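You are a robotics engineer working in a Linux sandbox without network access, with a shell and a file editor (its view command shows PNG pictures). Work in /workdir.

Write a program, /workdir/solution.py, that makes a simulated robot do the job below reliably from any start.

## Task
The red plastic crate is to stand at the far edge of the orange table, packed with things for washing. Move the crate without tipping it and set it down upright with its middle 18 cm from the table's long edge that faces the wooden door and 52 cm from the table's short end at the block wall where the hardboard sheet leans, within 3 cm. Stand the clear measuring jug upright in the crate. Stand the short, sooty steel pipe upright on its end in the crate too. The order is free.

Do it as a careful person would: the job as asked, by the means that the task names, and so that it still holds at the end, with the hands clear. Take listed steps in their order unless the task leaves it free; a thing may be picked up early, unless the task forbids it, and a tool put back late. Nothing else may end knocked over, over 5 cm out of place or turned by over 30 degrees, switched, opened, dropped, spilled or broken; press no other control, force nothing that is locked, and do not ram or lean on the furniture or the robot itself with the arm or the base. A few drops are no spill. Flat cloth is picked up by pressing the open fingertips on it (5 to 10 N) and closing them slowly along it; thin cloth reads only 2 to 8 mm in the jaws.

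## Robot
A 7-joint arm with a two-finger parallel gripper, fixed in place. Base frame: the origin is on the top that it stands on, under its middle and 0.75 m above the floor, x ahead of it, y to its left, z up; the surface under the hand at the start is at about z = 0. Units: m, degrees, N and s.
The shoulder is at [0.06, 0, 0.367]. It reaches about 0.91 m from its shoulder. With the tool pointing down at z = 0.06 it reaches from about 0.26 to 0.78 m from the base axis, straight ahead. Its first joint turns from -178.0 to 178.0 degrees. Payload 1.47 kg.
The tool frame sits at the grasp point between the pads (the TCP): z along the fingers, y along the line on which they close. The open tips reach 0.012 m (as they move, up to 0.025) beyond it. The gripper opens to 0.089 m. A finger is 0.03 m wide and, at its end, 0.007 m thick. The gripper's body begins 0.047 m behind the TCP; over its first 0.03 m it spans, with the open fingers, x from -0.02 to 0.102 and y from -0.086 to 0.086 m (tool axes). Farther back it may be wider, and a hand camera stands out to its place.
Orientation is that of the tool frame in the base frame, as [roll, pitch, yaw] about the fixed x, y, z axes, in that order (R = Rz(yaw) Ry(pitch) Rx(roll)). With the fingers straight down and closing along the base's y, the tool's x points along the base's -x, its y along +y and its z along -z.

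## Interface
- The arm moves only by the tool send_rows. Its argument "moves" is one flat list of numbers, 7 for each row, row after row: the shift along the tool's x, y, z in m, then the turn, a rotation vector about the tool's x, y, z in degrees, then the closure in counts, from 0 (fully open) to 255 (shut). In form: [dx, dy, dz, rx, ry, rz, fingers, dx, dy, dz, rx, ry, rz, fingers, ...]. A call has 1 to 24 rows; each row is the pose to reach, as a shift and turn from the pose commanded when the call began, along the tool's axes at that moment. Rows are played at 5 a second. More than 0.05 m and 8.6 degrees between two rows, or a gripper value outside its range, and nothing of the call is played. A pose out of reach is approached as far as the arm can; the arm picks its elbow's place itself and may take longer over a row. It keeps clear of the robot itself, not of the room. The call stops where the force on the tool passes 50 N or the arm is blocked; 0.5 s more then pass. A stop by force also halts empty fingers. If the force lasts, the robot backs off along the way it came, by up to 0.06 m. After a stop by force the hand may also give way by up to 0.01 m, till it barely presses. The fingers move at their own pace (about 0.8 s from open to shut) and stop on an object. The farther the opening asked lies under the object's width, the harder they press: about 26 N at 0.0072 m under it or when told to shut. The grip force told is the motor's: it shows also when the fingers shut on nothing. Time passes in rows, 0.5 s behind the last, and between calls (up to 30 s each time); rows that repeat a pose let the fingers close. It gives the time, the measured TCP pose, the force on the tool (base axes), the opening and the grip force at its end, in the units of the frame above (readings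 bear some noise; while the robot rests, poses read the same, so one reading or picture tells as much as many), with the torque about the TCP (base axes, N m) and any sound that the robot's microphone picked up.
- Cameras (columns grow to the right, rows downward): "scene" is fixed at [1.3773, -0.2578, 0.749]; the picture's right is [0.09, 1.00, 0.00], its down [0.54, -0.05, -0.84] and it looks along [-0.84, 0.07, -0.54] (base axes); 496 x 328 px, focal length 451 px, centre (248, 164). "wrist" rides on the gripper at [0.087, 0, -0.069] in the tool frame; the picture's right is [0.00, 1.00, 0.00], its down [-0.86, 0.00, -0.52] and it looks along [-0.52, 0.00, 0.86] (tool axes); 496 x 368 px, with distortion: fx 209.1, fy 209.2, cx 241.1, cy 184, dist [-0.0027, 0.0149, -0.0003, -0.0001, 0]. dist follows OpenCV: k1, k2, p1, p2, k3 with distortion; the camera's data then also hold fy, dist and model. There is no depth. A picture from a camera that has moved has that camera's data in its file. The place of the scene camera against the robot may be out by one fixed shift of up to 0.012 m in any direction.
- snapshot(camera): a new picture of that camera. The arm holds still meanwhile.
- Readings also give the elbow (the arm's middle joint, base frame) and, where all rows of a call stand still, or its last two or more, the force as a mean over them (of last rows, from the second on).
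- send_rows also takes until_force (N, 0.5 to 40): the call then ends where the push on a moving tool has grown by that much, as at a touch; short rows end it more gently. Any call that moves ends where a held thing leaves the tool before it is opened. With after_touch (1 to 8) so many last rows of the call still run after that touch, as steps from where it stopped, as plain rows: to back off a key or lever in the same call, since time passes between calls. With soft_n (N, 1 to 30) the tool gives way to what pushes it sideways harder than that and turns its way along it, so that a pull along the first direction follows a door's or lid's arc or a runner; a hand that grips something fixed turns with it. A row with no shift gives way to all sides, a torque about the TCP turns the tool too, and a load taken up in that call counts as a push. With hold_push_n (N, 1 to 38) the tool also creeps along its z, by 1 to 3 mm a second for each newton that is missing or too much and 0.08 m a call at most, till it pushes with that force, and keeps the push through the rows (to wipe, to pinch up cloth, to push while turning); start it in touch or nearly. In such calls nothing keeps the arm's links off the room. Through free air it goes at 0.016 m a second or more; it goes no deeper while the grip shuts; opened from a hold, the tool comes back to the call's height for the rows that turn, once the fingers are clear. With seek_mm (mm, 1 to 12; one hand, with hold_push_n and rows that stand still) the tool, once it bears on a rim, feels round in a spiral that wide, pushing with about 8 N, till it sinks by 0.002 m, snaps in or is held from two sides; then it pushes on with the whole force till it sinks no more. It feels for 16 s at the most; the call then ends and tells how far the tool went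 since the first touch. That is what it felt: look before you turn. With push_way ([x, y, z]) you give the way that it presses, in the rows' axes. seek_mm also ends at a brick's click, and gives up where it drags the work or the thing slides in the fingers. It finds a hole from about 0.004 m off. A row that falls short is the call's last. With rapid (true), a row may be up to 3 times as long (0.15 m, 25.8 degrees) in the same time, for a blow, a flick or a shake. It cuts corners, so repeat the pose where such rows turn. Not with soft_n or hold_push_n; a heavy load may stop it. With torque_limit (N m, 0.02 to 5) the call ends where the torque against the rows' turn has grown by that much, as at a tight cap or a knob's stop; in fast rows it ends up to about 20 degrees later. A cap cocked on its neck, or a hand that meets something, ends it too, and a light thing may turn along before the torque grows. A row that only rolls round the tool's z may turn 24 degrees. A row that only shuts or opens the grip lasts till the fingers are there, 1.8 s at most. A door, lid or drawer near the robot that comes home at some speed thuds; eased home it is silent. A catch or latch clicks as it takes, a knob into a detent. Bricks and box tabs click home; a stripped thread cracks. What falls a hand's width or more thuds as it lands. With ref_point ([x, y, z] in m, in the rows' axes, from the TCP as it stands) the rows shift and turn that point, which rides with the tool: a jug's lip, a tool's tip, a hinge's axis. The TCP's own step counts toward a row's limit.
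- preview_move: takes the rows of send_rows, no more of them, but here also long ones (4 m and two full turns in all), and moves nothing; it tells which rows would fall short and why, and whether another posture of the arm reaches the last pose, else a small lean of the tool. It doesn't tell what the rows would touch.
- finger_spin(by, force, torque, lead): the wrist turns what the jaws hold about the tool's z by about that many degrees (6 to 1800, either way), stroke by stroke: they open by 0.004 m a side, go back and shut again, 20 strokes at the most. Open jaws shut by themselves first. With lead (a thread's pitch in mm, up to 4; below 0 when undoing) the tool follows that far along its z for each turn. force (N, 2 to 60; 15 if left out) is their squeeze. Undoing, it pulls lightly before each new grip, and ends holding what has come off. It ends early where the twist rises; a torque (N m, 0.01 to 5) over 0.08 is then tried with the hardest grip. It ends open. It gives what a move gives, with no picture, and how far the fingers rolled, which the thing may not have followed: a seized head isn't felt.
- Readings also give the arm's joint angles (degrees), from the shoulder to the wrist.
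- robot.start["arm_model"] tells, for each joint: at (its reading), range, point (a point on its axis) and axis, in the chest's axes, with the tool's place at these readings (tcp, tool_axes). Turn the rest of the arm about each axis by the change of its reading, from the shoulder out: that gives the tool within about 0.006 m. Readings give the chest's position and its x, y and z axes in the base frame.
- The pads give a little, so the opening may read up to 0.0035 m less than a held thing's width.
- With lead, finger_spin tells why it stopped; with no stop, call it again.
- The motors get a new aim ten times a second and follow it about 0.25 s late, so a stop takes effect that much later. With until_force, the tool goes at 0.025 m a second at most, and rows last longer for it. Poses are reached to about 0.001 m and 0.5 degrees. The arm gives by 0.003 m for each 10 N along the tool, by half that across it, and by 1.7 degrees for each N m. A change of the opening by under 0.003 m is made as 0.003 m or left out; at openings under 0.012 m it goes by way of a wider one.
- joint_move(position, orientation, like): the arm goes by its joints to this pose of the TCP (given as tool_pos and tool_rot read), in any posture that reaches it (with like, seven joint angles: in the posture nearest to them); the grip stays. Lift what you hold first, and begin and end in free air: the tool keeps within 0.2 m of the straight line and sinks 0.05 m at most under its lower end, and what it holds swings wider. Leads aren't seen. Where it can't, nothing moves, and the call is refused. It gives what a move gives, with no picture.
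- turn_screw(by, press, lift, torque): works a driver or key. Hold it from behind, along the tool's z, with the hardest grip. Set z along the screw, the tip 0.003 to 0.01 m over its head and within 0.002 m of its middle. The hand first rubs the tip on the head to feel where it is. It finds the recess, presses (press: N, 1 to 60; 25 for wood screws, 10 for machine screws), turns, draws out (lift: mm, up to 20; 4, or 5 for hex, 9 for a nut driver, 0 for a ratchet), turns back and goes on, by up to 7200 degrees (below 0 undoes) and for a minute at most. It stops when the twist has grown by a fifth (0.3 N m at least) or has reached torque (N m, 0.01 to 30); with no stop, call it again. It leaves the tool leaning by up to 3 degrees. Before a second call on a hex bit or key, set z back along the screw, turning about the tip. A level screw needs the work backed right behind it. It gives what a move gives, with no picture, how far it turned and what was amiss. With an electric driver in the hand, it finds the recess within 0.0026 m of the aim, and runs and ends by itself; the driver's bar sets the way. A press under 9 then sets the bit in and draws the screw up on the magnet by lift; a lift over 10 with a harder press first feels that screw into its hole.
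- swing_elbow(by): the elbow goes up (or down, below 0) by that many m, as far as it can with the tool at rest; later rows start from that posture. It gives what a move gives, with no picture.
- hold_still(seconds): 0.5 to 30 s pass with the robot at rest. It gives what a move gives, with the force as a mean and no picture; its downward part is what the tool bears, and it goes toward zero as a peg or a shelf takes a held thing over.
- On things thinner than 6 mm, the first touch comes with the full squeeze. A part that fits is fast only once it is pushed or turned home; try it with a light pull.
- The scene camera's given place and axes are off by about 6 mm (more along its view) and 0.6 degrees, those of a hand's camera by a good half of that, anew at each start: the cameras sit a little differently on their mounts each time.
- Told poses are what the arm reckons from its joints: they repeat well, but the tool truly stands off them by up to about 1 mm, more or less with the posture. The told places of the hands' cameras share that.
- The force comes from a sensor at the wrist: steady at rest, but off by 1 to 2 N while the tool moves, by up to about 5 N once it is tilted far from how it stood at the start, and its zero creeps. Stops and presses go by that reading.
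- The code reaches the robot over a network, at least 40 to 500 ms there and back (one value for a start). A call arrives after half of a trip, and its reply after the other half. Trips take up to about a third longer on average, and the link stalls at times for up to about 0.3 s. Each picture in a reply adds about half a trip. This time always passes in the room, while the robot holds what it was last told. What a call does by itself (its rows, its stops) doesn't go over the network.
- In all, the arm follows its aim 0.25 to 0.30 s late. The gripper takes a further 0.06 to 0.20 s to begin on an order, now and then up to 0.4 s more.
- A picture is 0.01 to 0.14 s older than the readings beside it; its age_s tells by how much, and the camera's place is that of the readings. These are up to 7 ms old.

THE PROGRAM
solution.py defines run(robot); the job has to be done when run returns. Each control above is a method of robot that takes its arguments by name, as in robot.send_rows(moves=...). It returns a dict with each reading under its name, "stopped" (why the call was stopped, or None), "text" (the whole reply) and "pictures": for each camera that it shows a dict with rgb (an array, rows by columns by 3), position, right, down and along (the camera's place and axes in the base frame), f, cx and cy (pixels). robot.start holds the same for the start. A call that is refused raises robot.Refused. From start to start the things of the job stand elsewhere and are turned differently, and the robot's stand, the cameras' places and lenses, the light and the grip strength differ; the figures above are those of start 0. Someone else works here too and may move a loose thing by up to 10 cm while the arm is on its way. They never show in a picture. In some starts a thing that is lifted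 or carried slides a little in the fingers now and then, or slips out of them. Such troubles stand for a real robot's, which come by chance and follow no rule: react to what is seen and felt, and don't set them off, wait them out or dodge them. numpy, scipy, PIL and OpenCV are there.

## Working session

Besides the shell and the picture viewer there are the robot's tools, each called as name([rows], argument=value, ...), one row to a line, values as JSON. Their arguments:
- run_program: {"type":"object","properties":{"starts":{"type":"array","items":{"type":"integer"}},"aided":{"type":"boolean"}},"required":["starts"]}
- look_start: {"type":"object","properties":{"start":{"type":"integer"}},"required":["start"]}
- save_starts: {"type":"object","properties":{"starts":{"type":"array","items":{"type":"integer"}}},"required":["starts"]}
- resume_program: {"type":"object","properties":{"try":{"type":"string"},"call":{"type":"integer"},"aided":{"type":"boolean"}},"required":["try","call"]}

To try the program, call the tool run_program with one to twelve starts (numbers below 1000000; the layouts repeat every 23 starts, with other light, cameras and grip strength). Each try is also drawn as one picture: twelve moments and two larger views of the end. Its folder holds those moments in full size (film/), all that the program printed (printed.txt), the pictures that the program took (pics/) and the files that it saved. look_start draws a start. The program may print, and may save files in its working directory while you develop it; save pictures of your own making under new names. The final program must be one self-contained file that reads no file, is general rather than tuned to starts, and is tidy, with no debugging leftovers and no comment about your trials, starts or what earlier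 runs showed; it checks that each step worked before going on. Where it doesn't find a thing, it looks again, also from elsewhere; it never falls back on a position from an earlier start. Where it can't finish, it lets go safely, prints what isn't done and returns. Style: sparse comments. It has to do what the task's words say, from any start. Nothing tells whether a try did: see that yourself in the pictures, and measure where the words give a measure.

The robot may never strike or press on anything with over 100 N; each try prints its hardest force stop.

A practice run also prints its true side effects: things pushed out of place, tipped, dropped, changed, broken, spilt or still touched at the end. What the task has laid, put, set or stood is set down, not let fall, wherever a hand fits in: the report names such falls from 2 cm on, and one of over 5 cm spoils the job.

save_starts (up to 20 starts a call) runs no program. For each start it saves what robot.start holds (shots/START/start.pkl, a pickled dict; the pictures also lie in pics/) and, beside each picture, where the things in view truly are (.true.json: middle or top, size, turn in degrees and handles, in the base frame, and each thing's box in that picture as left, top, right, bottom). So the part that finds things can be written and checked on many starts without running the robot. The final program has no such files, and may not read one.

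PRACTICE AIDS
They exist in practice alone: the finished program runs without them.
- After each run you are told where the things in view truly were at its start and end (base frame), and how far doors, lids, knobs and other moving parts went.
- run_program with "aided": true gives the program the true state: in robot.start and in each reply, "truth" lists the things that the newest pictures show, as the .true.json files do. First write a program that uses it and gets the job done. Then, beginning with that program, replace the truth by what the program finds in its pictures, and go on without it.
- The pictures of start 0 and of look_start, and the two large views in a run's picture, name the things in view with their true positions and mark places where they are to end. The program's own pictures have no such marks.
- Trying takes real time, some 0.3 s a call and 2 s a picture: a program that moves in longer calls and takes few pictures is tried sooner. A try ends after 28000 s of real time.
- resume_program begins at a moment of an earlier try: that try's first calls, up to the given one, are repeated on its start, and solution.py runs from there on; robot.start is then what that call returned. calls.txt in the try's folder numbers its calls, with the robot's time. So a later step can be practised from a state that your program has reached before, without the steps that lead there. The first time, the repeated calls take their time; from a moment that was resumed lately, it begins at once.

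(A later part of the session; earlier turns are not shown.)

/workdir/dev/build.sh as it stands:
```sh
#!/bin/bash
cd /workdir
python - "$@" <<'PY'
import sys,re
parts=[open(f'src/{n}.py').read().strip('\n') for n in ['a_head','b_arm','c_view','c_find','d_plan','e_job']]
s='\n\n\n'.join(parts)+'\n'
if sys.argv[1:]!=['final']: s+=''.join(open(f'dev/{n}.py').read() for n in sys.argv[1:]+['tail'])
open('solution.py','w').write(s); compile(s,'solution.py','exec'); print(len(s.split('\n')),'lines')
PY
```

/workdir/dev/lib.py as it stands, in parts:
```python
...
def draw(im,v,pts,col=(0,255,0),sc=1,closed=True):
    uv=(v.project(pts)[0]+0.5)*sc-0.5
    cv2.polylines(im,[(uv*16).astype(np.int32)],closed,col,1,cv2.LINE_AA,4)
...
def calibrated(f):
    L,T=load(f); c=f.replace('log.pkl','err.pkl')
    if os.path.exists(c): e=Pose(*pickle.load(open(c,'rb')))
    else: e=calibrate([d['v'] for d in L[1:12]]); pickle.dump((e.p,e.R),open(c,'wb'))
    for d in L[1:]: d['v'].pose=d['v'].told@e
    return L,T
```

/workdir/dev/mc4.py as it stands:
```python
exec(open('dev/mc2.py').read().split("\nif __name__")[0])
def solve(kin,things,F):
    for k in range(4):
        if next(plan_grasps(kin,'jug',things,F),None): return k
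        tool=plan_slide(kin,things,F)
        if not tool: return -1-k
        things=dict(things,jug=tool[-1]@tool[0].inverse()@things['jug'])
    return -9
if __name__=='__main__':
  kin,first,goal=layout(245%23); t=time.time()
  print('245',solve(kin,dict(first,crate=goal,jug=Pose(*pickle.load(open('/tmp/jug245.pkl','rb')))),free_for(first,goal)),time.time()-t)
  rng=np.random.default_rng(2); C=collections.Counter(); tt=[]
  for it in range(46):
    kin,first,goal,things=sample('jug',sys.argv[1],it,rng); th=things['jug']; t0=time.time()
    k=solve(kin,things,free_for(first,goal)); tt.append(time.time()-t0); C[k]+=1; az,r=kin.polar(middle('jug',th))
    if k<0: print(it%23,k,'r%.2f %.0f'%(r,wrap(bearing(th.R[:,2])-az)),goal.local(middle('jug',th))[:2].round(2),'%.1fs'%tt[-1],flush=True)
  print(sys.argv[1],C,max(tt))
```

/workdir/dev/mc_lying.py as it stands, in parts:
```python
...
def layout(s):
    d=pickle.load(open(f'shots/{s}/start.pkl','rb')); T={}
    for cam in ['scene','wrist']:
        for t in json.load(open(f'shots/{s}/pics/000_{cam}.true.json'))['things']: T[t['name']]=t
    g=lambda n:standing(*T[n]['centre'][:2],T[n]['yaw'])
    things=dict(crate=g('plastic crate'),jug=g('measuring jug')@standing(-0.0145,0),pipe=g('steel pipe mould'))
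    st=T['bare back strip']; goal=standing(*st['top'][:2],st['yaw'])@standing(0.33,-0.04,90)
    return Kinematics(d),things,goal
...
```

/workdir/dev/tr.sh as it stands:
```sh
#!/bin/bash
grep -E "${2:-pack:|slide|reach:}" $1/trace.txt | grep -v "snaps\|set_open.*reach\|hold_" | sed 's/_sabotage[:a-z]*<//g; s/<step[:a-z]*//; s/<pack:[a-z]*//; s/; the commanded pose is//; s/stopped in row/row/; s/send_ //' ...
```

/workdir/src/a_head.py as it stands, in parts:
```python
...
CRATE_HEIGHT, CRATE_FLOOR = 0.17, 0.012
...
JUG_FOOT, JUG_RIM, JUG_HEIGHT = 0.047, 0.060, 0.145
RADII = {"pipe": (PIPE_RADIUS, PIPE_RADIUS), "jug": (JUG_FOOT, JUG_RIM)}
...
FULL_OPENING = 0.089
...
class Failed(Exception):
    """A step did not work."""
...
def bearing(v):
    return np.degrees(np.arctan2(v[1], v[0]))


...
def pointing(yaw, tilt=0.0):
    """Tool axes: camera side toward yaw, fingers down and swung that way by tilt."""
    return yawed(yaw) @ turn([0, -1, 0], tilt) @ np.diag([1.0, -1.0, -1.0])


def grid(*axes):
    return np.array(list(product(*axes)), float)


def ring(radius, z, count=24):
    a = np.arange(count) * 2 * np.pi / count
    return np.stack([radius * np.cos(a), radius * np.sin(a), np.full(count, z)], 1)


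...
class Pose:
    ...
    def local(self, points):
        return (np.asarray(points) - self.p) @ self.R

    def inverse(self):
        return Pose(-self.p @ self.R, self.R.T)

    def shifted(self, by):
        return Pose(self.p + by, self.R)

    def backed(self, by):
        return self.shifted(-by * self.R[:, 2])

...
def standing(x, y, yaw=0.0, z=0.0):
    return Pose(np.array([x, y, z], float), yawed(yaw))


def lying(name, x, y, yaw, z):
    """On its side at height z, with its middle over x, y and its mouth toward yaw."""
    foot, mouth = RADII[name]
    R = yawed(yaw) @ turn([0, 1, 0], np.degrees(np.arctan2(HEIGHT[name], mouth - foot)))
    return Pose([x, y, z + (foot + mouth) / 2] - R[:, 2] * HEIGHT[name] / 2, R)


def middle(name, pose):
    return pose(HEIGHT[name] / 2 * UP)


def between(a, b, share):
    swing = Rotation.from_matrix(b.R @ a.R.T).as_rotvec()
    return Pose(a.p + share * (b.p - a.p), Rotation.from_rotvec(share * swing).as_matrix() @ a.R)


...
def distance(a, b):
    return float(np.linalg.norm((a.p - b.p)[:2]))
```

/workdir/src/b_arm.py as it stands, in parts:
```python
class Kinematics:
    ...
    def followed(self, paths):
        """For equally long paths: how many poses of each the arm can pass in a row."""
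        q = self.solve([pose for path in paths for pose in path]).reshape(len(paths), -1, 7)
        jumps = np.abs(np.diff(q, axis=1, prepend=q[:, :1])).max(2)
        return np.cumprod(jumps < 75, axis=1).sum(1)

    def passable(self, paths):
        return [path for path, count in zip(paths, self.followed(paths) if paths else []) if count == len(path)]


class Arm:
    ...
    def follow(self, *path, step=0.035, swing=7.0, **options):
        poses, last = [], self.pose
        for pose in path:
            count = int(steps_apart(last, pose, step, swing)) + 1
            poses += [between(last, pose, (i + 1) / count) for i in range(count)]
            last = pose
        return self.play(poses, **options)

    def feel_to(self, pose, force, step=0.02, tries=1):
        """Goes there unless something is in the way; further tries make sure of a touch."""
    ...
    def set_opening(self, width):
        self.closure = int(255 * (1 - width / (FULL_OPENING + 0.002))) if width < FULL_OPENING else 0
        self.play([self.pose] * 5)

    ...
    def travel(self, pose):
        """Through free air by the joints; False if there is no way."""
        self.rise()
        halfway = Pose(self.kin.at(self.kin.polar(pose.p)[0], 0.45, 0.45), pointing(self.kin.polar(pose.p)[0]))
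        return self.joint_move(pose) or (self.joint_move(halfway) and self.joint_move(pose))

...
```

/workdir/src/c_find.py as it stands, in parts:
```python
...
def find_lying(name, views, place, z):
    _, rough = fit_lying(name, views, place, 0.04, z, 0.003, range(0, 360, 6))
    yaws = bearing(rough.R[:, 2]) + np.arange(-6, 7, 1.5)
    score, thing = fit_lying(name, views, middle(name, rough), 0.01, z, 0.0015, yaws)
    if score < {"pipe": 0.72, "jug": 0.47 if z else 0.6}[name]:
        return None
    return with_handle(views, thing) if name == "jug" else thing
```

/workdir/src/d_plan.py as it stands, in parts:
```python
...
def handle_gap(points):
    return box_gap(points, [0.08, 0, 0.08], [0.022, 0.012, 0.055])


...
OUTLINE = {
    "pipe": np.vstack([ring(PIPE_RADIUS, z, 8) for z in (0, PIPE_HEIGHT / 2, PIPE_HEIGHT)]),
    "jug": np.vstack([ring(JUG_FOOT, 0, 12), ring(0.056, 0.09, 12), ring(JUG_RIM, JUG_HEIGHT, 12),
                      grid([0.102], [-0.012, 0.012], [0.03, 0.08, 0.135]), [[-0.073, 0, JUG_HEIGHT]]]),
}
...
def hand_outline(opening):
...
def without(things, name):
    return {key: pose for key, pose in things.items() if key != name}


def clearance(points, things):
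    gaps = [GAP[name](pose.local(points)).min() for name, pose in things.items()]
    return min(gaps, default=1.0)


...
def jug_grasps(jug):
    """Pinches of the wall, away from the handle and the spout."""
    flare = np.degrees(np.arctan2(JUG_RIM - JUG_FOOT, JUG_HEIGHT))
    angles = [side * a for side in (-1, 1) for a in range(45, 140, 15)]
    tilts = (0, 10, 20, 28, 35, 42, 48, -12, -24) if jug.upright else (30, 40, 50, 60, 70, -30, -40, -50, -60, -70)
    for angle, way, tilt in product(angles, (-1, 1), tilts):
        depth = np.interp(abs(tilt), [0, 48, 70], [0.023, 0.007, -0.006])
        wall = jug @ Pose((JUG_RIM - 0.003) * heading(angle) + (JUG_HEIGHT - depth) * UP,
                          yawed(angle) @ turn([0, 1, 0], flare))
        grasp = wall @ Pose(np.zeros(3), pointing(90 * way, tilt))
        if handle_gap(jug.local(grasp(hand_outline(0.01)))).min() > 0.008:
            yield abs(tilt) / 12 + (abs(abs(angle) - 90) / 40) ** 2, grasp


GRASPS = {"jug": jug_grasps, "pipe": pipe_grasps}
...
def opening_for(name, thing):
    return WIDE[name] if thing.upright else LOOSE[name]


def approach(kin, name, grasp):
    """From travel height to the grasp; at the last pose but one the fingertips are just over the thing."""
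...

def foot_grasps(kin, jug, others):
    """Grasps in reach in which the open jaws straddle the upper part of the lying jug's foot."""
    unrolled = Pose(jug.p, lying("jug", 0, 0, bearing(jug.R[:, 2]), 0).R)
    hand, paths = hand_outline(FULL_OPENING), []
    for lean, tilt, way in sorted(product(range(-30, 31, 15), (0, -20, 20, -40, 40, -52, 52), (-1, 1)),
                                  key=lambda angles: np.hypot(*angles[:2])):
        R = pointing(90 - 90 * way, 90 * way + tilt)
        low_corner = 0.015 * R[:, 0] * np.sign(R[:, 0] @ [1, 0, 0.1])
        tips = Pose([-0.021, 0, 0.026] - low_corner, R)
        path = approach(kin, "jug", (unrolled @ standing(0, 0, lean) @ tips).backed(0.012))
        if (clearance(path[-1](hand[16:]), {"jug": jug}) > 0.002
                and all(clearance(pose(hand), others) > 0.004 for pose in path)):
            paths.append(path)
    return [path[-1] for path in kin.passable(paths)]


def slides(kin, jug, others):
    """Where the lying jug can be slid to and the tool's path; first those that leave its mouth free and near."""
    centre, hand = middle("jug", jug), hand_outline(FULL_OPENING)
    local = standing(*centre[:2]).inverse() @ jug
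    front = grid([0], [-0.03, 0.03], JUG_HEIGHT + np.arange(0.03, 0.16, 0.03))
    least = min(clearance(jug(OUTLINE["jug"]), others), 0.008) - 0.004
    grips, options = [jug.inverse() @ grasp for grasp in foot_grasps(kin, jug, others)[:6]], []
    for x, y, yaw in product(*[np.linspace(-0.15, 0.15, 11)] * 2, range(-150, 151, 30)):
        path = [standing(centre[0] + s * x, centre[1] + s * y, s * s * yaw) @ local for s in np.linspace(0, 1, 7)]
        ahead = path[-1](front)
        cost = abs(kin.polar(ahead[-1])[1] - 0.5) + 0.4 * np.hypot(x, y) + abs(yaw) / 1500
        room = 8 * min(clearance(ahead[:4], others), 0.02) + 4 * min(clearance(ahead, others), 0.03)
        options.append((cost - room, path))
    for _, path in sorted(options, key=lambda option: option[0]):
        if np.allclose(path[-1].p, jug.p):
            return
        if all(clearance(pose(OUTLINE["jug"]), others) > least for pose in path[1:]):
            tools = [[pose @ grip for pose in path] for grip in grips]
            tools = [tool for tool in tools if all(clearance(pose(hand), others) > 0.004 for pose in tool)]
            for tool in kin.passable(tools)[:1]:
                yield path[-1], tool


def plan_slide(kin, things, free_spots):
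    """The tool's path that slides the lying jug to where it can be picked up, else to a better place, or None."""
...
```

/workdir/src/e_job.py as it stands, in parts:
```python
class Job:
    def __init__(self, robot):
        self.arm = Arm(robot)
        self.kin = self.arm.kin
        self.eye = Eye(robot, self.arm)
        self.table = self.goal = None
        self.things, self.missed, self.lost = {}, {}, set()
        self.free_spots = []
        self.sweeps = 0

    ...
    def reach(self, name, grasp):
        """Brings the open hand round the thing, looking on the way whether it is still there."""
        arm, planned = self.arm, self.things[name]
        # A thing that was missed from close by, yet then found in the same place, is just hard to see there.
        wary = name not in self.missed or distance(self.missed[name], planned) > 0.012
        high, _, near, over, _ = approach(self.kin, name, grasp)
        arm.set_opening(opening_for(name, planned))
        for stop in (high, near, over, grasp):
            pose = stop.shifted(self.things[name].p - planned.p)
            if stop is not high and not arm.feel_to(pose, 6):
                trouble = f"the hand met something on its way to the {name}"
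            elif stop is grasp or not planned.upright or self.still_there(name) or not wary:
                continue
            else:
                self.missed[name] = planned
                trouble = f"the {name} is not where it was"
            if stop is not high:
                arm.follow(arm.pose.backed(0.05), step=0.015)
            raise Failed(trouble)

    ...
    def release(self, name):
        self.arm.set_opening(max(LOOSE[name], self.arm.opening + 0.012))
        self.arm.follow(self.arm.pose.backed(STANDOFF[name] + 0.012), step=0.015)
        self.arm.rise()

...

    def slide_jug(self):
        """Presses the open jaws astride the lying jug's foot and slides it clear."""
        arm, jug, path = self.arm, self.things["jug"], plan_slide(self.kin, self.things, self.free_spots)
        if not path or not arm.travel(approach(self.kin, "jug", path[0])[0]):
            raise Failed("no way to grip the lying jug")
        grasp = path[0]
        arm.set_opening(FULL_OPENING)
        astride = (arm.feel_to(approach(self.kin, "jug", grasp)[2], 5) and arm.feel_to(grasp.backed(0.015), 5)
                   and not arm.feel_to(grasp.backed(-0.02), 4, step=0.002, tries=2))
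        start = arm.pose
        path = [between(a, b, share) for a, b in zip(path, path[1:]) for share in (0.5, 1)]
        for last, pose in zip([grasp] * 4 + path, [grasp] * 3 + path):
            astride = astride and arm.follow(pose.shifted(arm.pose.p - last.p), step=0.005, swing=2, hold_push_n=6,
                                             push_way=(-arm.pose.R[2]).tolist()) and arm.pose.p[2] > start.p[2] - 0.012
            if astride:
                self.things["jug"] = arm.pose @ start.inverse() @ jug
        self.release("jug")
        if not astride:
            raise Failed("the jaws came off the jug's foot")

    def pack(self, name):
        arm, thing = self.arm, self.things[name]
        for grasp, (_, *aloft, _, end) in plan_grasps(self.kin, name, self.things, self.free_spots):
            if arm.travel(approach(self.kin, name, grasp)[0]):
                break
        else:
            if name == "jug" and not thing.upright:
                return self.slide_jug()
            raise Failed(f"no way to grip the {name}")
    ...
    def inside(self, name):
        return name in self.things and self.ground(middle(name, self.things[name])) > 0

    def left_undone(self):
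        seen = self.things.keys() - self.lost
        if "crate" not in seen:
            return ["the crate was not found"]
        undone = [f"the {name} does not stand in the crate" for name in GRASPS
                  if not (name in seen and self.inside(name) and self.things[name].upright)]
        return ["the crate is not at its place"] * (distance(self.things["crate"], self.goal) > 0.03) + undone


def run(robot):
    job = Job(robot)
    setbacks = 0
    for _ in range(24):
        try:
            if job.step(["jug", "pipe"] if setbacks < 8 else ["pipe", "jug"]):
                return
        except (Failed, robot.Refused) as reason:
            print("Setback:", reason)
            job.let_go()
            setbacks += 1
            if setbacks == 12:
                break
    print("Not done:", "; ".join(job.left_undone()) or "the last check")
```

resume_program(try="031_start275", call=73, aided=true)

```text
start 275: the program ran to its end; ended at 922 s after 377 calls; force stops 0; side effects: measuring jug tipped; picture: runs/033_start275/film.png
truly, at the start (base frame, m): plastic crate middle [0.625, -0.047, 0.085], turned 90.0 degrees; bare back strip top [0.43, 0.0, 0.0], turned 0.0 degrees; measuring jug middle [0.706, -0.398, 0.073], turned 59.0 degrees; crate top [0.625, -0.047, 0.012], turned 90.0 degrees; steel pipe mould middle [0.268, -0.231, 0.058], turned -37.0 degrees; charcoal lump middle [0.317, -0.427, 0.004], turned 0.0 degrees; starch lump middle [0.469, -0.466, 0.004], turned 150.0 degrees; pink spatula middle [0.346, -0.575, 0.003], turned 98.0 degrees; starch lump middle [0.472, -0.565, 0.003], turned 100.0 degrees; charcoal lump middle [0.408, -0.589, 0.003], turned 0.0 degrees; starch lump middle [0.386, -0.621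, 0.003], turned 0.0 degrees; starch lump middle [0.436, -0.633, 0.002], turned 50.0 degrees; pink rice paddle middle [0.175, -0.585, 0.066], turned 170.0 degrees; purple mixing bowl middle [0.135, -0.578, 0.055], turned 0.0 degrees; deep blue tray middle [0.06, -0.518, 0.03], turned -12.0 degrees
truly, at the end (base frame, m): plastic crate middle [0.758, -0.043, 0.085], turned 90.0 degrees; bare back strip top [0.43, 0.0, 0.0], turned 0.0 degrees; measuring jug middle [0.709, -0.088, 0.06], turned 156.0 degrees; crate top [0.758, -0.043, 0.012], turned 90.0 degrees; steel pipe mould middle [0.758, 0.027, 0.07], turned 51.0 degrees
Setback: the jaws came off the jug's foot
Setback: the jug did not get into the crate
Setback: no way to grip the lying jug
Setback: no way to grip the lying jug
Setback: no way to grip the lying jug
Setback: no way to grip the lying jug
Setback: no way to grip the lying jug
Setback: no way to grip the lying jug
Setback: no way to grip the lying jug
Setback: no way to grip the lying jug
Setback: no way to grip the lying jug
Setback: no way to grip the lying jug
Not done: the jug does not stand in the crate
```

```bash
cd /workdir; dev/tr.sh runs/033_start275 "slide|pack:jug|set_down:jug|reach:jug|release:jug" 220 | grep -v "joint\|rise\|set_open" | head -90
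```

```text
80 feel_to<slide_jug t320 [0.6712, -0.4859, 0.1532] F[0.5, -0.5, 0.3] o0.089
81 feel_to<slide_jug t324 [0.716, -0.499, 0.0947] F[0.3, -0.1, 0.4] o0.089
82 feel_to<slide_jug t327 [0.7232, -0.5012, 0.0867] F[0.7, -0.7, 1.7] o0.089 STOP row 8: the force on the tool changed by as much as was aske |jug ([0.77, -0.524, 0.062], 27.0, 86, -0.04)
83 feel_to<slide_jug t328 [0.7227, -0.5017, 0.0866] F[0.9, -0.8, 2.4] o0.089 STOP row 3: the force on the tool changed by as much as was aske |jug ([0.77, -0.525, 0.062], 27.0, 86, -0.04)
84 slide_jug t329 [0.7229, -0.5016, 0.0871] F[0.9, 0.3, 4.4] o0.089
85 slide_jug t330 [0.7236, -0.5013, 0.0867] F[1.2, 0.8, 5.4] o0.089 |jug ([0.771, -0.525, 0.062], 27.0, 86, -0.04)
86 slide_jug t331 [0.7236, -0.5014, 0.0866] F[0.9, 0.7, 5.4] o0.089
87 slide_jug t332 [0.7136, -0.4967, 0.0868] F[1.8, -1.2, 4.8] o0.089 |jug ([0.766, -0.52, 0.062], 32.0, 86, -0.04)
88 slide_jug t334 [0.7046, -0.4914, 0.0872] F[2.3, -1.3, 5.7] o0.089 |jug ([0.763, -0.515, 0.062], 37.0, 86, -0.04)
89 slide_jug t335 [0.6975, -0.4829, 0.0858] F[1.0, 0.7, 5.5] o0.089 |jug ([0.76, -0.508, 0.062], 42.0, 86, -0.039)
90 slide_jug t337 [0.6885, -0.4762, 0.0853] F[1.2, -0.7, 4.9] o0.089 |jug ([0.757, -0.506, 0.062], 46.0, 86, -0.039)
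91 slide_jug t338 [0.6823, -0.469, 0.0842] F[1.3, -0.5, 5.1] o0.089 |jug ([0.755, -0.505, 0.062], 47.0, 86, -0.04)
92 slide_jug t340 [0.6768, -0.4613, 0.0829] F[1.8, -0.4, 5.0] o0.089 |jug ([0.752, -0.505, 0.062], 49.0, 86, -0.04)
93 slide_jug t342 [0.6731, -0.4548, 0.0827] F[1.3, -0.1, 5.3] o0.089 |jug ([0.747, -0.505, 0.062], 51.0, 86, -0.04)
94 slide_jug t343 [0.6696, -0.4477, 0.0819] F[2.2, 0.4, 5.2] o0.0893 |jug ([0.741, -0.505, 0.062], 53.0, 86, -0.04)
95 slide_jug t345 [0.6676, -0.4428, 0.0813] F[1.1, 0.4, 6.0] o0.0893 |jug ([0.736, -0.506, 0.062], 55.0, 86, -0.04)
96 slide_jug t348 [0.6665, -0.4377, 0.0814] F[1.3, 1.0, 5.7] o0.0893 |jug ([0.732, -0.508, 0.062], 57.0, 86, -0.04)
97 slide_jug t350 [0.6664, -0.4363, 0.0809] F[1.5, 1.2, 5.7] o0.089 |jug ([0.726, -0.512, 0.062], 61.0, 86, -0.04)
98 slide_jug t352 [0.6628, -0.4369, 0.0751] F[-0.8, 0.5, 0.0] o0.089 |jug ([0.718, -0.523, 0.062], 69.0, 86, -0.04)
100 release:jug<slide_jug t356 [0.6764, -0.3974, 0.1285] F[-0.4, 0.3, -0.1] o0.089
118 feel_to<slide_jug t399 [0.658, -0.4748, 0.1645] F[-0.1, 0.2, 0.2] o0.089
119 feel_to<slide_jug t403 [0.6789, -0.504, 0.1001] F[0.2, -0.1, 0.0] o0.089 |jug ([0.72, -0.524, 0.062], 67.0, 86, -0.04)
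120 feel_to<slide_jug t405 [0.683, -0.509, 0.0903] F[-0.1, 0.4, 0.8] o0.089 STOP row 8: the force on the tool changed by as much as was aske |jug ([0.722, -0.526, 0.062], 66.0, 86, -0.039)
121 feel_to<slide_jug t407 [0.683, -0.5093, 0.0901] F[-0.2, -0.1, 1.1] o0.089 STOP row 3: the force on the tool changed by as much as was aske |jug ([0.723, -0.527, 0.062], 66.0, 86, -0.039)
122 slide_jug t408 [0.6825, -0.5087, 0.0899] F[0.8, -0.2, 2.4] o0.0893 |jug ([0.722, -0.527, 0.062], 65.0, 86, -0.04)
123 slide_jug t409 [0.6827, -0.5089, 0.0898] F[-1.5, 0.9, 4.3] o0.0893 |jug ([0.722, -0.528, 0.062], 65.0, 86, -0.04)
124 slide_jug t410 [0.6827, -0.5089, 0.0898] F[0.1, 0.3, 4.6] o0.0893 |jug ([0.723, -0.527, 0.062], 66.0, 86, -0.04)
125 slide_jug t412 [0.671, -0.4984, 0.0895] F[1.6, -0.9, 5.1] o0.0893 |jug ([0.712, -0.518, 0.062], 66.0, 86, -0.04)
126 slide_jug t413 [0.6574, -0.4872, 0.0895] F[1.9, -1.2, 5.9] o0.0893 |jug ([0.7, -0.506, 0.063], 68.0, 86, -0.04)
127 slide_jug t415 [0.6437, -0.4766, 0.0892] F[1.0, 0.2, 4.9] o0.0893 |jug ([0.689, -0.493, 0.062], 71.0, 86, -0.04)
128 slide_jug t417 [0.6289, -0.4676, 0.0891] F[1.5, -1.1, 5.3] o0.0893 |jug ([0.677, -0.481, 0.063], 77.0, 86, -0.04)
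129 slide_jug t418 [0.615, -0.4612, 0.0891] F[1.2, -1.1, 5.4] o0.0893 |jug ([0.667, -0.465, 0.069], 90.0, 80, -0.04)
130 slide_jug t420 [0.6006, -0.4546, 0.0881] F[1.1, -1.3, 5.5] o0.0893 |jug ([0.655, -0.45, 0.07], 100.0, 79, -0.04)
131 slide_jug t422 [0.5895, -0.4498, 0.0872] F[2.0, -1.1, 6.4] o0.0893 |jug ([0.644, -0.434, 0.071], 112.0, 78, -0.04)
132 slide_jug t424 [0.5771, -0.4451, 0.0845] F[0.8, -0.5, 4.4] o0.0893 |jug ([0.636, -0.42, 0.062], 112.0, 86, -0.041)
133 slide_jug t427 [0.5675, -0.4407, 0.0755] F[0.2, -0.3, -0.4] o0.089 |jug ([0.635, -0.393, 0.062], 108.0, 86, -0.037)
135 release:jug<slide_jug t430 [0.5363, -0.4493, 0.1356] F[0.3, -0.4, -0.4] o0.089
153 feel_to<slide_jug t470 [0.549, -0.3366, 0.166] F[-0.3, 0.1, -0.4] o0.089
154 feel_to<slide_jug t474 [0.5611, -0.3528, 0.0944] F[-0.1, 0.0, -0.2] o0.089
155 feel_to<slide_jug t476 [0.5623, -0.3553, 0.0873] F[-0.8, -0.1, 1.0] o0.089 STOP row 6: the force on the tool changed by as much as was aske |jug ([0.622, -0.333, 0.048], 105.0, 86, -0.049)
156 feel_to<slide_jug t478 [0.5624, -0.355, 0.0874] F[0.1, 0.0, 0.7] o0.089 STOP row 3: the force on the tool changed by as much as was aske
157 slide_jug t479 [0.5627, -0.3558, 0.0871] F[-0.2, -0.4, 3.7] o0.0893 |jug ([0.623, -0.333, 0.049], 105.0, 86, -0.048)
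158 slide_jug t480 [0.5627, -0.3557, 0.087] F[-0.3, -0.4, 3.9] o0.0893
159 slide_jug t481 [0.5629, -0.3557, 0.0869] F[-1.3, 0.1, 5.6] o0.0893
160 slide_jug t482 [0.5623, -0.3571, 0.0868] F[1.1, 1.7, 5.2] o0.0893 |jug ([0.622, -0.334, 0.049], 106.0, 86, -0.048)
161 slide_jug t483 [0.5601, -0.3607, 0.0866] F[0.5, 2.5, 5.9] o0.0893 |jug ([0.619, -0.336, 0.049], 108.0, 86, -0.048)
162 slide_jug t484 [0.5583, -0.3682, 0.0868] F[0.3, 1.8, 5.9] o0.0893 |jug ([0.616, -0.339, 0.049], 111.0, 86, -0.047)
163 slide_jug t485 [0.5568, -0.3744, 0.0867] F[0.1, 1.6, 5.6] o0.0893 |jug ([0.613, -0.342, 0.049], 115.0, 86, -0.047)
164 slide_jug t487 [0.5571, -0.3838, 0.0864] F[-0.4, 1.2, 6.3] o0.0893 |jug ([0.61, -0.345, 0.049], 121.0, 86, -0.046)
165 slide_jug t488 [0.5576, -0.3924, 0.0864] F[0.7, 1.4, 5.2] o0.0893 |jug ([0.605, -0.348, 0.049], 127.0, 86, -0.046)
166 slide_jug t490 [0.5604, -0.4022, 0.086] F[-1.5, 1.1, 5.9] o0.0896 |jug ([0.602, -0.352, 0.049], 135.0, 86, -0.046)
167 slide_jug t492 [0.5646, -0.4128, 0.0864] F[-1.2, 1.5, 6.6] o0.0893 |jug ([0.597, -0.356, 0.049], 144.0, 86, -0.045)
168 slide_jug t494 [0.5722, -0.4213, 0.0862] F[-1.5, 1.0, 5.1] o0.0893 |jug ([0.594, -0.359, 0.049], 155.0, 86, -0.045)
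169 slide_jug t496 [0.5815, -0.4304, 0.0863] F[-0.2, -0.6, 4.6] o0.0893 |jug ([0.59, -0.365, 0.049], 166.0, 86, -0.044)
170 slide_jug t498 [0.5928, -0.435, 0.086] F[-1.3, -0.2, 5.6] o0.0896 |jug ([0.586, -0.369, 0.049], 179.0, 86, -0.044)
171 slide_jug t501 [0.606, -0.4393, 0.0859] F[-2.4, 0.7, 6.0] o0.0893 |jug ([0.584, -0.377, 0.05], -167.0, 86, -0.043)
173 release:jug<slide_jug t504 [0.5903, -0.4482, 0.146] F[-0.2, -0.4, -0.9] o0.089 |jug ([0.578, -0.377, 0.048], -167.0, 86, -0.049)
191 feel_to<reach:jug t546 [0.514, -0.2552, 0.1283] F[-0.1, 0.8, -0.1] o0.0326
192 feel_to<reach:jug t548 [0.5178, -0.2842, 0.108] F[-0.5, 0.5, -0.2] o0.0326
193 feel_to<reach:jug t551 [0.5239, -0.3292, 0.0761] F[-0.3, 0.8, 0.1] o0.0326
196 pack:jug<_run_code t557 [0.5226, -0.3294, 0.1037] F[-0.3, 0.9, -2.0] o0.0077 |jug ([0.576, -0.376, 0.073], -166.0, 86, -0.022)
198 pack:jug<_run_code t564 [0.6922, -0.0924, 0.3409] F[-0.2, -0.2, -1.0] o0.0 STOP row 19: the held thing left the tool |jug ([0.709, -0.088, 0.06], 156.0, 86, -0.037)
200 release:jug t568 [0.6948, -0.0973, 0.3846] F[0.1, -0.1, -0.9] o0.0326
201 release:jug t568 [0.6937, -0.0971, 0.3862] F[-0.4, -0.4, -0.6] o0.0326
202 release:jug t570 [0.6936, -0.0978, 0.3879] F[-0.3, -0.4, -0.8] o0.0326
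```

View /workdir/runs/033_start275/film.png

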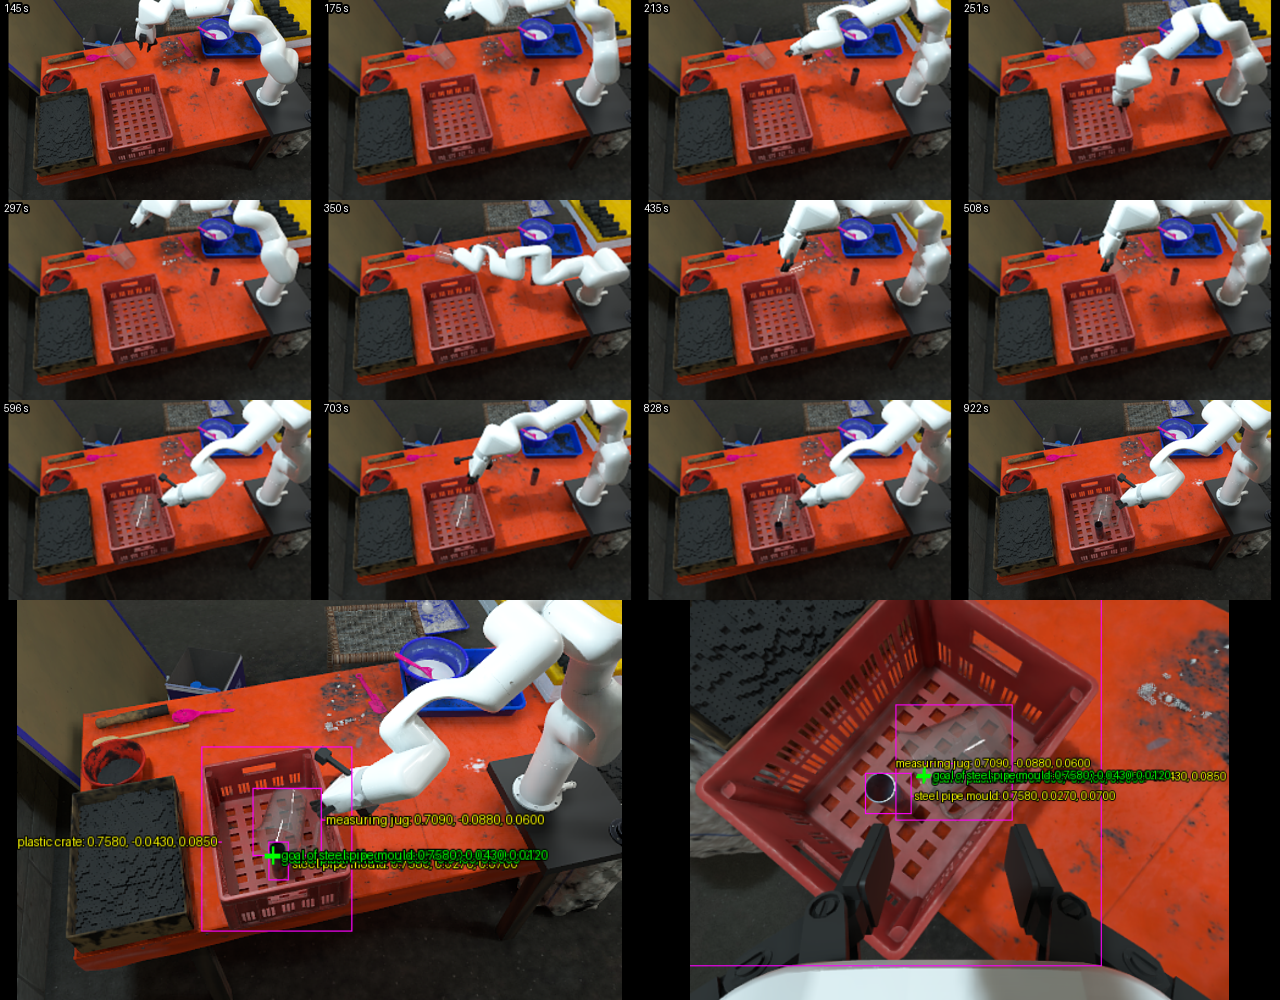

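```bash
cd /workdir; cat dev/mc2.py | head -60; grep -n "snaps.*find_fallen" runs/033_start275/trace.txt | cut -c1-160 | sed -n 10,20p
```

```text
exec(open('dev/mc_lying.py').read().split("if __name__")[0])
def sample(name,where,it,rng):
    kin,first,goal=layout(it%23); things=dict(first,crate=goal)
    if name=='pipe': things['jug']=goal@standing(rng.choice([-0.1,0.1]),-0.0,rng.uniform(0,360),CRATE_FLOOR)
    for _ in range(3000):
        if where=='crate': p=goal([*(rng.uniform(-1,1,2)*CRATE_INNER),CRATE_FLOOR])
        else:
            s=rng.uniform(0,1); p=first[name].p*(1-s)+goal.p*s+[*rng.normal(0,0.07,2),0]
            t=goal.local(p)
            if floor_under(goal,p) or t[1]<-0.13 or kin.polar(p)[1]<0.27: continue
        th=lying(name,*p[:2],rng.uniform(0,360),p[2])
        if name=='jug': th=th@standing(0,0,rng.choice([-65,65]))
        if clearance(th(OUTLINE[name]),without(things,name))>0: break
    things[name]=th
    return kin,first,goal,things
if __name__=='__main__':
  name,where,N=sys.argv[1],sys.argv[2],int(sys.argv[3]); rng=np.random.default_rng(1)
  for it in range(N):
    kin,first,goal,things=sample(name,where,it,rng); thing=things[name]; others=without(things,name); hand=hand_outline(opening_for(name,thing))
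    G=[g for _,g in GRASPS[name](thing)]; n=[len(G)]; gr=CRATE_FLOOR*(where=='crate')
    for f in (lambda g:g.R[2,2]<-0.4, lambda g:g(hand)[:,2].min()>gr+0.002, lambda g:clearance(g(hand[16:]),{name:thing})>0.004, lambda g:clearance(g(hand),others)>0.005, lambda g:min(clearance(p(hand),others) for p in approach(kin,name,g))>0.005, lambda g:np.isfinite(kin.solve([g])[0,0]), lambda g:kin.followed([approach(kin,name,g)])[0]==5):
        G=[g for g in G if f(g)]; n.append(len(G))
    r=next(plan_grasps(kin,name,things,free_for(first,goal)),None)
    az,rad=kin.polar(middle(name,thing))
    print(it,n,'r %.2f mouth %.0f'%(rad,wrap(bearing(thing.R[:,2])-az)),'OK' if r else '-')
146:146 snaps look_at<find_fallen:jug<locate:jug #41
148:148 snaps look_at<find_fallen:jug<locate:jug #42
150:150 snaps look_at<find_fallen:jug<locate:jug #43
184:184 snaps look_at<find_fallen:jug<locate:jug #48
186:186 snaps look_at<find_fallen:jug<locate:jug #49
188:188 snaps look_at<find_fallen:jug<locate:jug #50
212:212 snaps look_at<find_fallen:jug<locate:jug #55
214:214 snaps look_at<find_fallen:jug<locate:jug #56
216:216 snaps look_at<find_fallen:jug<locate:jug #57
226:226 snaps look_at<find_fallen:jug<locate:jug #62
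228:228 snaps look_at<find_fallen:jug<locate:jug #63
```

```bash
cd /workdir; cat > /tmp/why.py <<'E'
exec(open('dev/mc2.py').read().split("\nif __name__")[0])
L,T=calibrated('runs/033_start275/log.pkl')
V=[L[i]['v'] for i in (55,56,57)]
jug=find_lying('jug',V,np.array([0.709,-0.088,0.06]),CRATE_FLOOR)
kin,first,goal=layout(275%23); crate=standing(0.758,-0.043,90)
print('mid',middle('jug',jug),'mouth',bearing(jug.R[:,2]),'handle',jug.R[:,0],'local',crate.local(middle('jug',jug)))
things=dict(first,crate=crate,jug=jug); name='jug'; thing=jug
others=without(things,name); hand=hand_outline(opening_for(name,thing))
G=[g for _,g in GRASPS[name](thing)]; n=[len(G)]; gr=CRATE_FLOOR
for f in (lambda g:g.R[2,2]<-0.4, lambda g:g(hand)[:,2].min()>gr+0.002, lambda g:clearance(g(hand[16:]),{name:thing})>0.004, lambda g:clearance(g(hand),others)>0.005, lambda g:min(clearance(p(hand),others) for p in approach(kin,name,g))>0.005, lambda g:np.isfinite(kin.solve([g])[0,0]), lambda g:kin.followed([approach(kin,name,g)])[0]==5):
    G=[g for g in G if f(g)]; n.append(len(G))
print(n, 'foot grasps',len(foot_grasps(kin,jug,others)), 'clear',clearance(jug(OUTLINE['jug']),others))
print(len(list(islice(slides(kin,jug,others),15))))
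pickle.dump((jug.p,jug.R),open('/tmp/jug275.pkl','wb'))
im=cv2.resize(bgr(L[55]),None,fx=2,fy=2); draw(im,V[0],jug(ring(JUG_RIM,JUG_HEIGHT)),sc=2); draw(im,V[0],jug(ring(JUG_FOOT,0)),sc=2); draw(im,V[0],jug(grid([0.096],[0],[0.04,0.12])),sc=2,closed=False); cv2.imwrite('/tmp/w275.png',im)
E
timeout 300 python /tmp/why.py; timeout 280 python dev/mc4.py crate | tail -16
```

```text
245 2 12.622419834136963
1 -1 r0.67 -6 [-0.03  0.03] 0.5s
9 -1 r0.67 9 [0.05 0.05] 0.8s
3 -1 r0.69 -11 [0.1  0.03] 0.6s
13 -1 r0.70 65 [0.04 0.02] 0.7s
21 -1 r0.50 -178 [0.  0.1] 0.7s
crate Counter({0: 21, 1: 17, -1: 5, 2: 3}) 4.245411157608032Traceback (most recent call last):
  File "/tmp/why.py", line 2, in <module>
    L,T=calibrated('runs/033_start275/log.pkl')
        ^^^^^^^^^^
NameError: name 'calibrated' is not defined
```

View /tmp/w275.png

```text
The path /tmp/w275.png does not exist. Please provide a valid path.
```

```bash
cd /workdir; sed -i "1i exec(open('dev/lib.py').read())" /tmp/why.py; timeout 300 python /tmp/why.py
```

```text
mid [ 0.723 -0.091  0.066] mouth 67.5 handle [-0.83   0.383 -0.405] local [-0.048  0.035  0.066]
[244, 60, 40, 40, 22, 17, 0, 0] foot grasps 0 clear -0.00874611457596916
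0
```

View /tmp/w275.png

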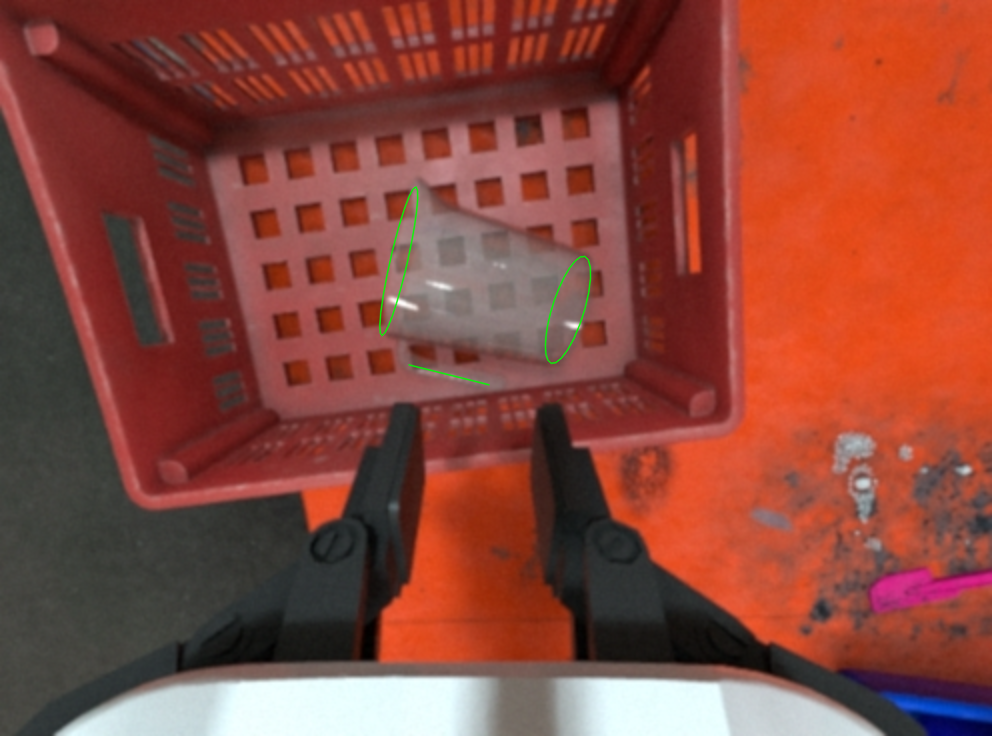

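```bash
cd /workdir; python - <<'E'
p='src/d_plan.py'; s=open(p).read()
s=s.replace("(30, 40, 50, 60, 70, -30, -40, -50, -60, -70)","(30, 40, 50, 60, -30, -40, -50, -60)")
s=s.replace("np.interp(abs(tilt), [0, 48, 70], [0.023, 0.007, -0.006])","np.interp(abs(tilt), [0, 48, 60], [0.023, 0.007, 0.0])")
open(p,'w').write(s)
E
(timeout 500 python dev/mc4.py table > /tmp/a.txt &  timeout 500 python dev/mc4.py crate > /tmp/b.txt; wait); cat /tmp/a.txt /tmp/b.txt
```

```text
245 2 11.802734375
1 -1 r0.76 -179 [-0.32  0.04] 0.4s
3 -1 r0.90 -51 [-0.5   0.04] 0.7s
18 -1 r0.90 123 [-0.4  -0.09] 1.0s
0 -1 r0.65 -0 [-0.25  0.12] 0.9s
1 -1 r0.75 -17 [-0.35  0.06] 0.7s
9 -1 r0.80 -88 [-0.32  0.03] 0.5s
table Counter({1: 20, 0: 19, -1: 6, 2: 1}) 8.421685934066772
245 2 12.941709518432617
0 -1 r0.64 68 [0.04 0.06] 0.8s
1 -1 r0.67 -6 [-0.03  0.03] 0.8s
9 -1 r0.67 9 [0.05 0.05] 0.8s
3 -1 r0.69 -11 [0.1  0.03] 0.6s
13 -1 r0.70 65 [0.04 0.02] 0.6s
21 -1 r0.50 -178 [0.  0.1] 0.7s
crate Counter({1: 21, 0: 16, -1: 6, 2: 3}) 4.335517406463623
```

```bash
cd /workdir; cp -r src /tmp/src_before_straddle; python - <<'E'
p='src/d_plan.py'; s=open(p).read()
a=s.index('def foot_grasps'); b=s.index('def slides')
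new='''def straddles(kin, jug, others):
    """Poses in reach in which the open jaws sit astride the lying jug, which is too wide to grip."""
    unrolled = Pose(jug.p, lying("jug", 0, 0, bearing(jug.R[:, 2]), 0).R)
    hand, paths = hand_outline(FULL_OPENING), []
    options = product(range(-30, 31, 15), (0, -20, 20, -40, 40, -52, 52), (-1, 1), (0.03, 0.065, 0.1))
    for lean, tilt, way, along in sorted(options, key=lambda option: np.hypot(*option[:2]) + 400 * option[3]):
        radius = np.interp(along, [0, JUG_HEIGHT], RADII["jug"])
        R = pointing(90 - 90 * way, 90 * way + tilt)
        low_corner = 0.015 * R[:, 0] * np.sign(R[:, 0] @ [1, 0, 0.1])
        tips = Pose([-np.sqrt(radius ** 2 - FULL_OPENING ** 2 / 4), 0, along] - low_corner, R)
        path = approach(kin, "jug", (unrolled @ standing(0, 0, lean) @ tips).backed(0.012))
        if (clearance(path[-1](hand[16:]), {"jug": jug}) > 0.002 and handle_gap(jug.local(path[-1](hand))).min() > 0
                and all(clearance(pose(hand), others) > 0.004 for pose in path)):
            paths.append(path)
    return [path[-1] for path in kin.passable(paths)]


'''
s=s[:a]+new+s[b:]
s=s.replace("foot_grasps(kin, jug, others)[:6]","straddles(kin, jug, others)[:8]")
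open(p,'w').write(s)

p='src/e_job.py'; s=open(p).read()
a=s.index('    def slide_jug(self):'); b=s.index('    def pack(self, name):')
new='''    def slide_jug(self):
        """Presses the open jaws astride the lying jug and slides it clear."""
        arm, jug, path = self.arm, self.things["jug"], plan_slide(self.kin, self.things, self.free_spots)
        if not path or not arm.travel(approach(self.kin, "jug", path[0])[0]):
            raise Failed("no way to grip the lying jug")
        grasp = path[0]
        arm.set_opening(FULL_OPENING)
        astride = (arm.feel_to(approach(self.kin, "jug", grasp)[2], 5) and arm.feel_to(grasp.backed(0.015), 5)
                   and not arm.feel_to(grasp.backed(-0.02), 4, step=0.002, tries=2))
        start = arm.pose
        path = [grasp] * 4 + [between(a, b, share) for a, b in zip(path, path[1:]) for share in (0.5, 1)]
        for last, pose in zip(path, path[1:]):
            if not astride:
                break
            self.things["jug"] = arm.pose @ start.inverse() @ jug
            moved = arm.follow(pose.shifted(arm.pose.p - last.p), step=0.005, swing=2,
                               hold_push_n=6, push_way=(-arm.pose.R[2]).tolist())
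            astride = moved and arm.pose.p[2] > start.p[2] - 0.012
        self.release("jug")
        if not astride:
            raise Failed("the jaws came off the lying jug")

'''
s=s[:a]+new+s[b:]
a=s.index('    def left_undone(self):'); b=s.index('def run(robot)')
new='''    def left_undone(self):
        seen = self.things.keys() - self.unsure
        undone = [] if "crate" in seen and distance(self.things["crate"], self.goal) < 0.03 else ["moving the crate"]
        return undone + [f"standing the {name} in the crate" for name in GRASPS
                         if not ({name, "crate"} <= seen and self.inside(name) and self.things[name].upright)]


'''
s=s[:a]+new+s[b:]
s=s.replace("self.lost","self.unsure")
s=s.replace('''        arm, planned = self.arm, self.things[name]
''','''        arm, planned = self.arm, self.things[name]
        self.unsure.add(name)
''')
s=s.replace('''"; ".join(job.left_undone())''','''", ".join(job.left_undone())''')
open(p,'w').write(s)
E
awk 'length>120' src/*.py; sed -i 's/foot_grasps/straddles/' /tmp/why.py; (timeout 500 python dev/mc4.py table > /tmp/a.txt &  timeout 500 python dev/mc4.py crate > /tmp/b.txt; wait); cat /tmp/a.txt /tmp/b.txt; timeout 70 python /tmp/why.py
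```

```text
245 2 12.331474781036377
1 -1 r0.76 -179 [-0.32  0.04] 0.8s
3 -1 r0.90 -51 [-0.5   0.04] 1.1s
18 -1 r0.90 123 [-0.4  -0.09] 0.8s
table Counter({1: 24, 0: 19, -1: 3}) 4.951245546340942
245 2 12.432983636856079
21 -1 r0.50 -178 [0.  0.1] 0.5s
crate Counter({1: 28, 0: 16, 2: 1, -1: 1}) 6.1200432777404785
mid [ 0.723 -0.091  0.066] mouth 67.5 handle [-0.83   0.383 -0.405] local [-0.048  0.035  0.066]
[194, 46, 30, 30, 16, 11, 0, 0] foot grasps 10 clear -0.00874611457596916
15
```

```bash
cd /workdir; dev/build.sh resume; sed -n 268,280p runs/033_start275/calls.txt; grep -E "^(19[6-9]|20[0-6]) " runs/033_start275/trace.txt | cut -c1-110
```

```text
1272 lines
268 550.8 s send_rows
269 553.0 s hold_still
270 555.2 s send_rows
271 556.8 s send_rows
272 559.1 s hold_still
273 563.6 s send_rows
274 565.8 s send_rows
275 567.5 s send_rows
276 568.5 s send_rows
277 569.5 s send_rows
278 571.8 s joint_move
279 572.0 s snapshot
280 573.9 s joint_move
196 send_ pack:jug<step:jug<_run_code t557 [0.5226, -0.3294, 0.1037] F[-0.3, 0.9, -2.0] o0.0077 |jug ([0.576, 
197 hold_ force<bears:jug<pack:jug t559 [0.5225, -0.3294, 0.1042] F[-0.1, 0.8, -1.8] o0.0077
198 send_ pack:jug<step:jug<_run_code t564 [0.6922, -0.0924, 0.3409] F[-0.2, -0.2, -1.0] o0.0 STOP stopped in 
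199 send_ set_opening<release:jug<pack:jug t566 [0.6923, -0.0926, 0.341] F[-0.3, -0.2, -0.9] o0.0326
200 send_ release:jug<pack:jug<step:jug t568 [0.6948, -0.0973, 0.3846] F[0.1, -0.1, -0.9] o0.0326
201 send_ release:jug<pack:jug<step:jug t568 [0.6937, -0.0971, 0.3862] F[-0.4, -0.4, -0.6] o0.0326
202 send_ release:jug<pack:jug<step:jug t570 [0.6936, -0.0978, 0.3879] F[-0.3, -0.4, -0.8] o0.0326
203 joint travel<look_at<locate:crate t572 [0.7018, -0.0382, 0.4844] F[0.2, -0.1, -0.5] o0.0326
204 snaps look_at<locate:crate<step #51
205 joint travel<look_at<locate:jug t574 [0.6894, -0.1205, 0.3652] F[0.7, 0.2, -0.6] o0.0326
206 snaps look_at<locate:jug<step:jug #52
```

resume_program(try="033_start275", call=277, aided=true)

```text
start 275: the program ran to its end; ended at 914 s after 153 calls; force stops 0; side effects: coal lump was pushed out of place; starch lump was pushed out of place; picture: runs/034_start275/film.png
truly, at the start (base frame, m): plastic crate middle [0.625, -0.047, 0.085], turned 90.0 degrees; bare back strip top [0.43, 0.0, 0.0], turned 0.0 degrees; measuring jug middle [0.706, -0.398, 0.073], turned 59.0 degrees; crate top [0.625, -0.047, 0.012], turned 90.0 degrees; steel pipe mould middle [0.268, -0.231, 0.058], turned -37.0 degrees; charcoal lump middle [0.317, -0.427, 0.004], turned 0.0 degrees; starch lump middle [0.469, -0.466, 0.004], turned 150.0 degrees; pink spatula middle [0.346, -0.575, 0.003], turned 98.0 degrees; starch lump middle [0.472, -0.565, 0.003], turned 100.0 degrees; charcoal lump middle [0.408, -0.589, 0.003], turned 0.0 degrees; starch lump middle [0.386, -0.621, 0.003], turned 0.0 degrees; starch lump middle [0.436, -0.633, 0.002], turned 50.0 degrees; pink rice paddle middle [0.175, -0.585, 0.066], turned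 170.0 degrees; purple mixing bowl middle [0.135, -0.578, 0.055], turned 0.0 degrees; deep blue tray middle [0.06, -0.518, 0.03], turned -12.0 degrees
truly, at the end (base frame, m): plastic crate middle [0.758, -0.043, 0.085], turned 90.0 degrees; bare back strip top [0.43, 0.0, 0.0], turned 0.0 degrees; measuring jug middle [0.747, 0.04, 0.085], turned 28.0 degrees; crate top [0.758, -0.043, 0.012], turned 90.0 degrees; steel pipe mould middle [0.734, -0.154, 0.07], turned 94.0 degrees
Setback: the jug did not get into the crate
```

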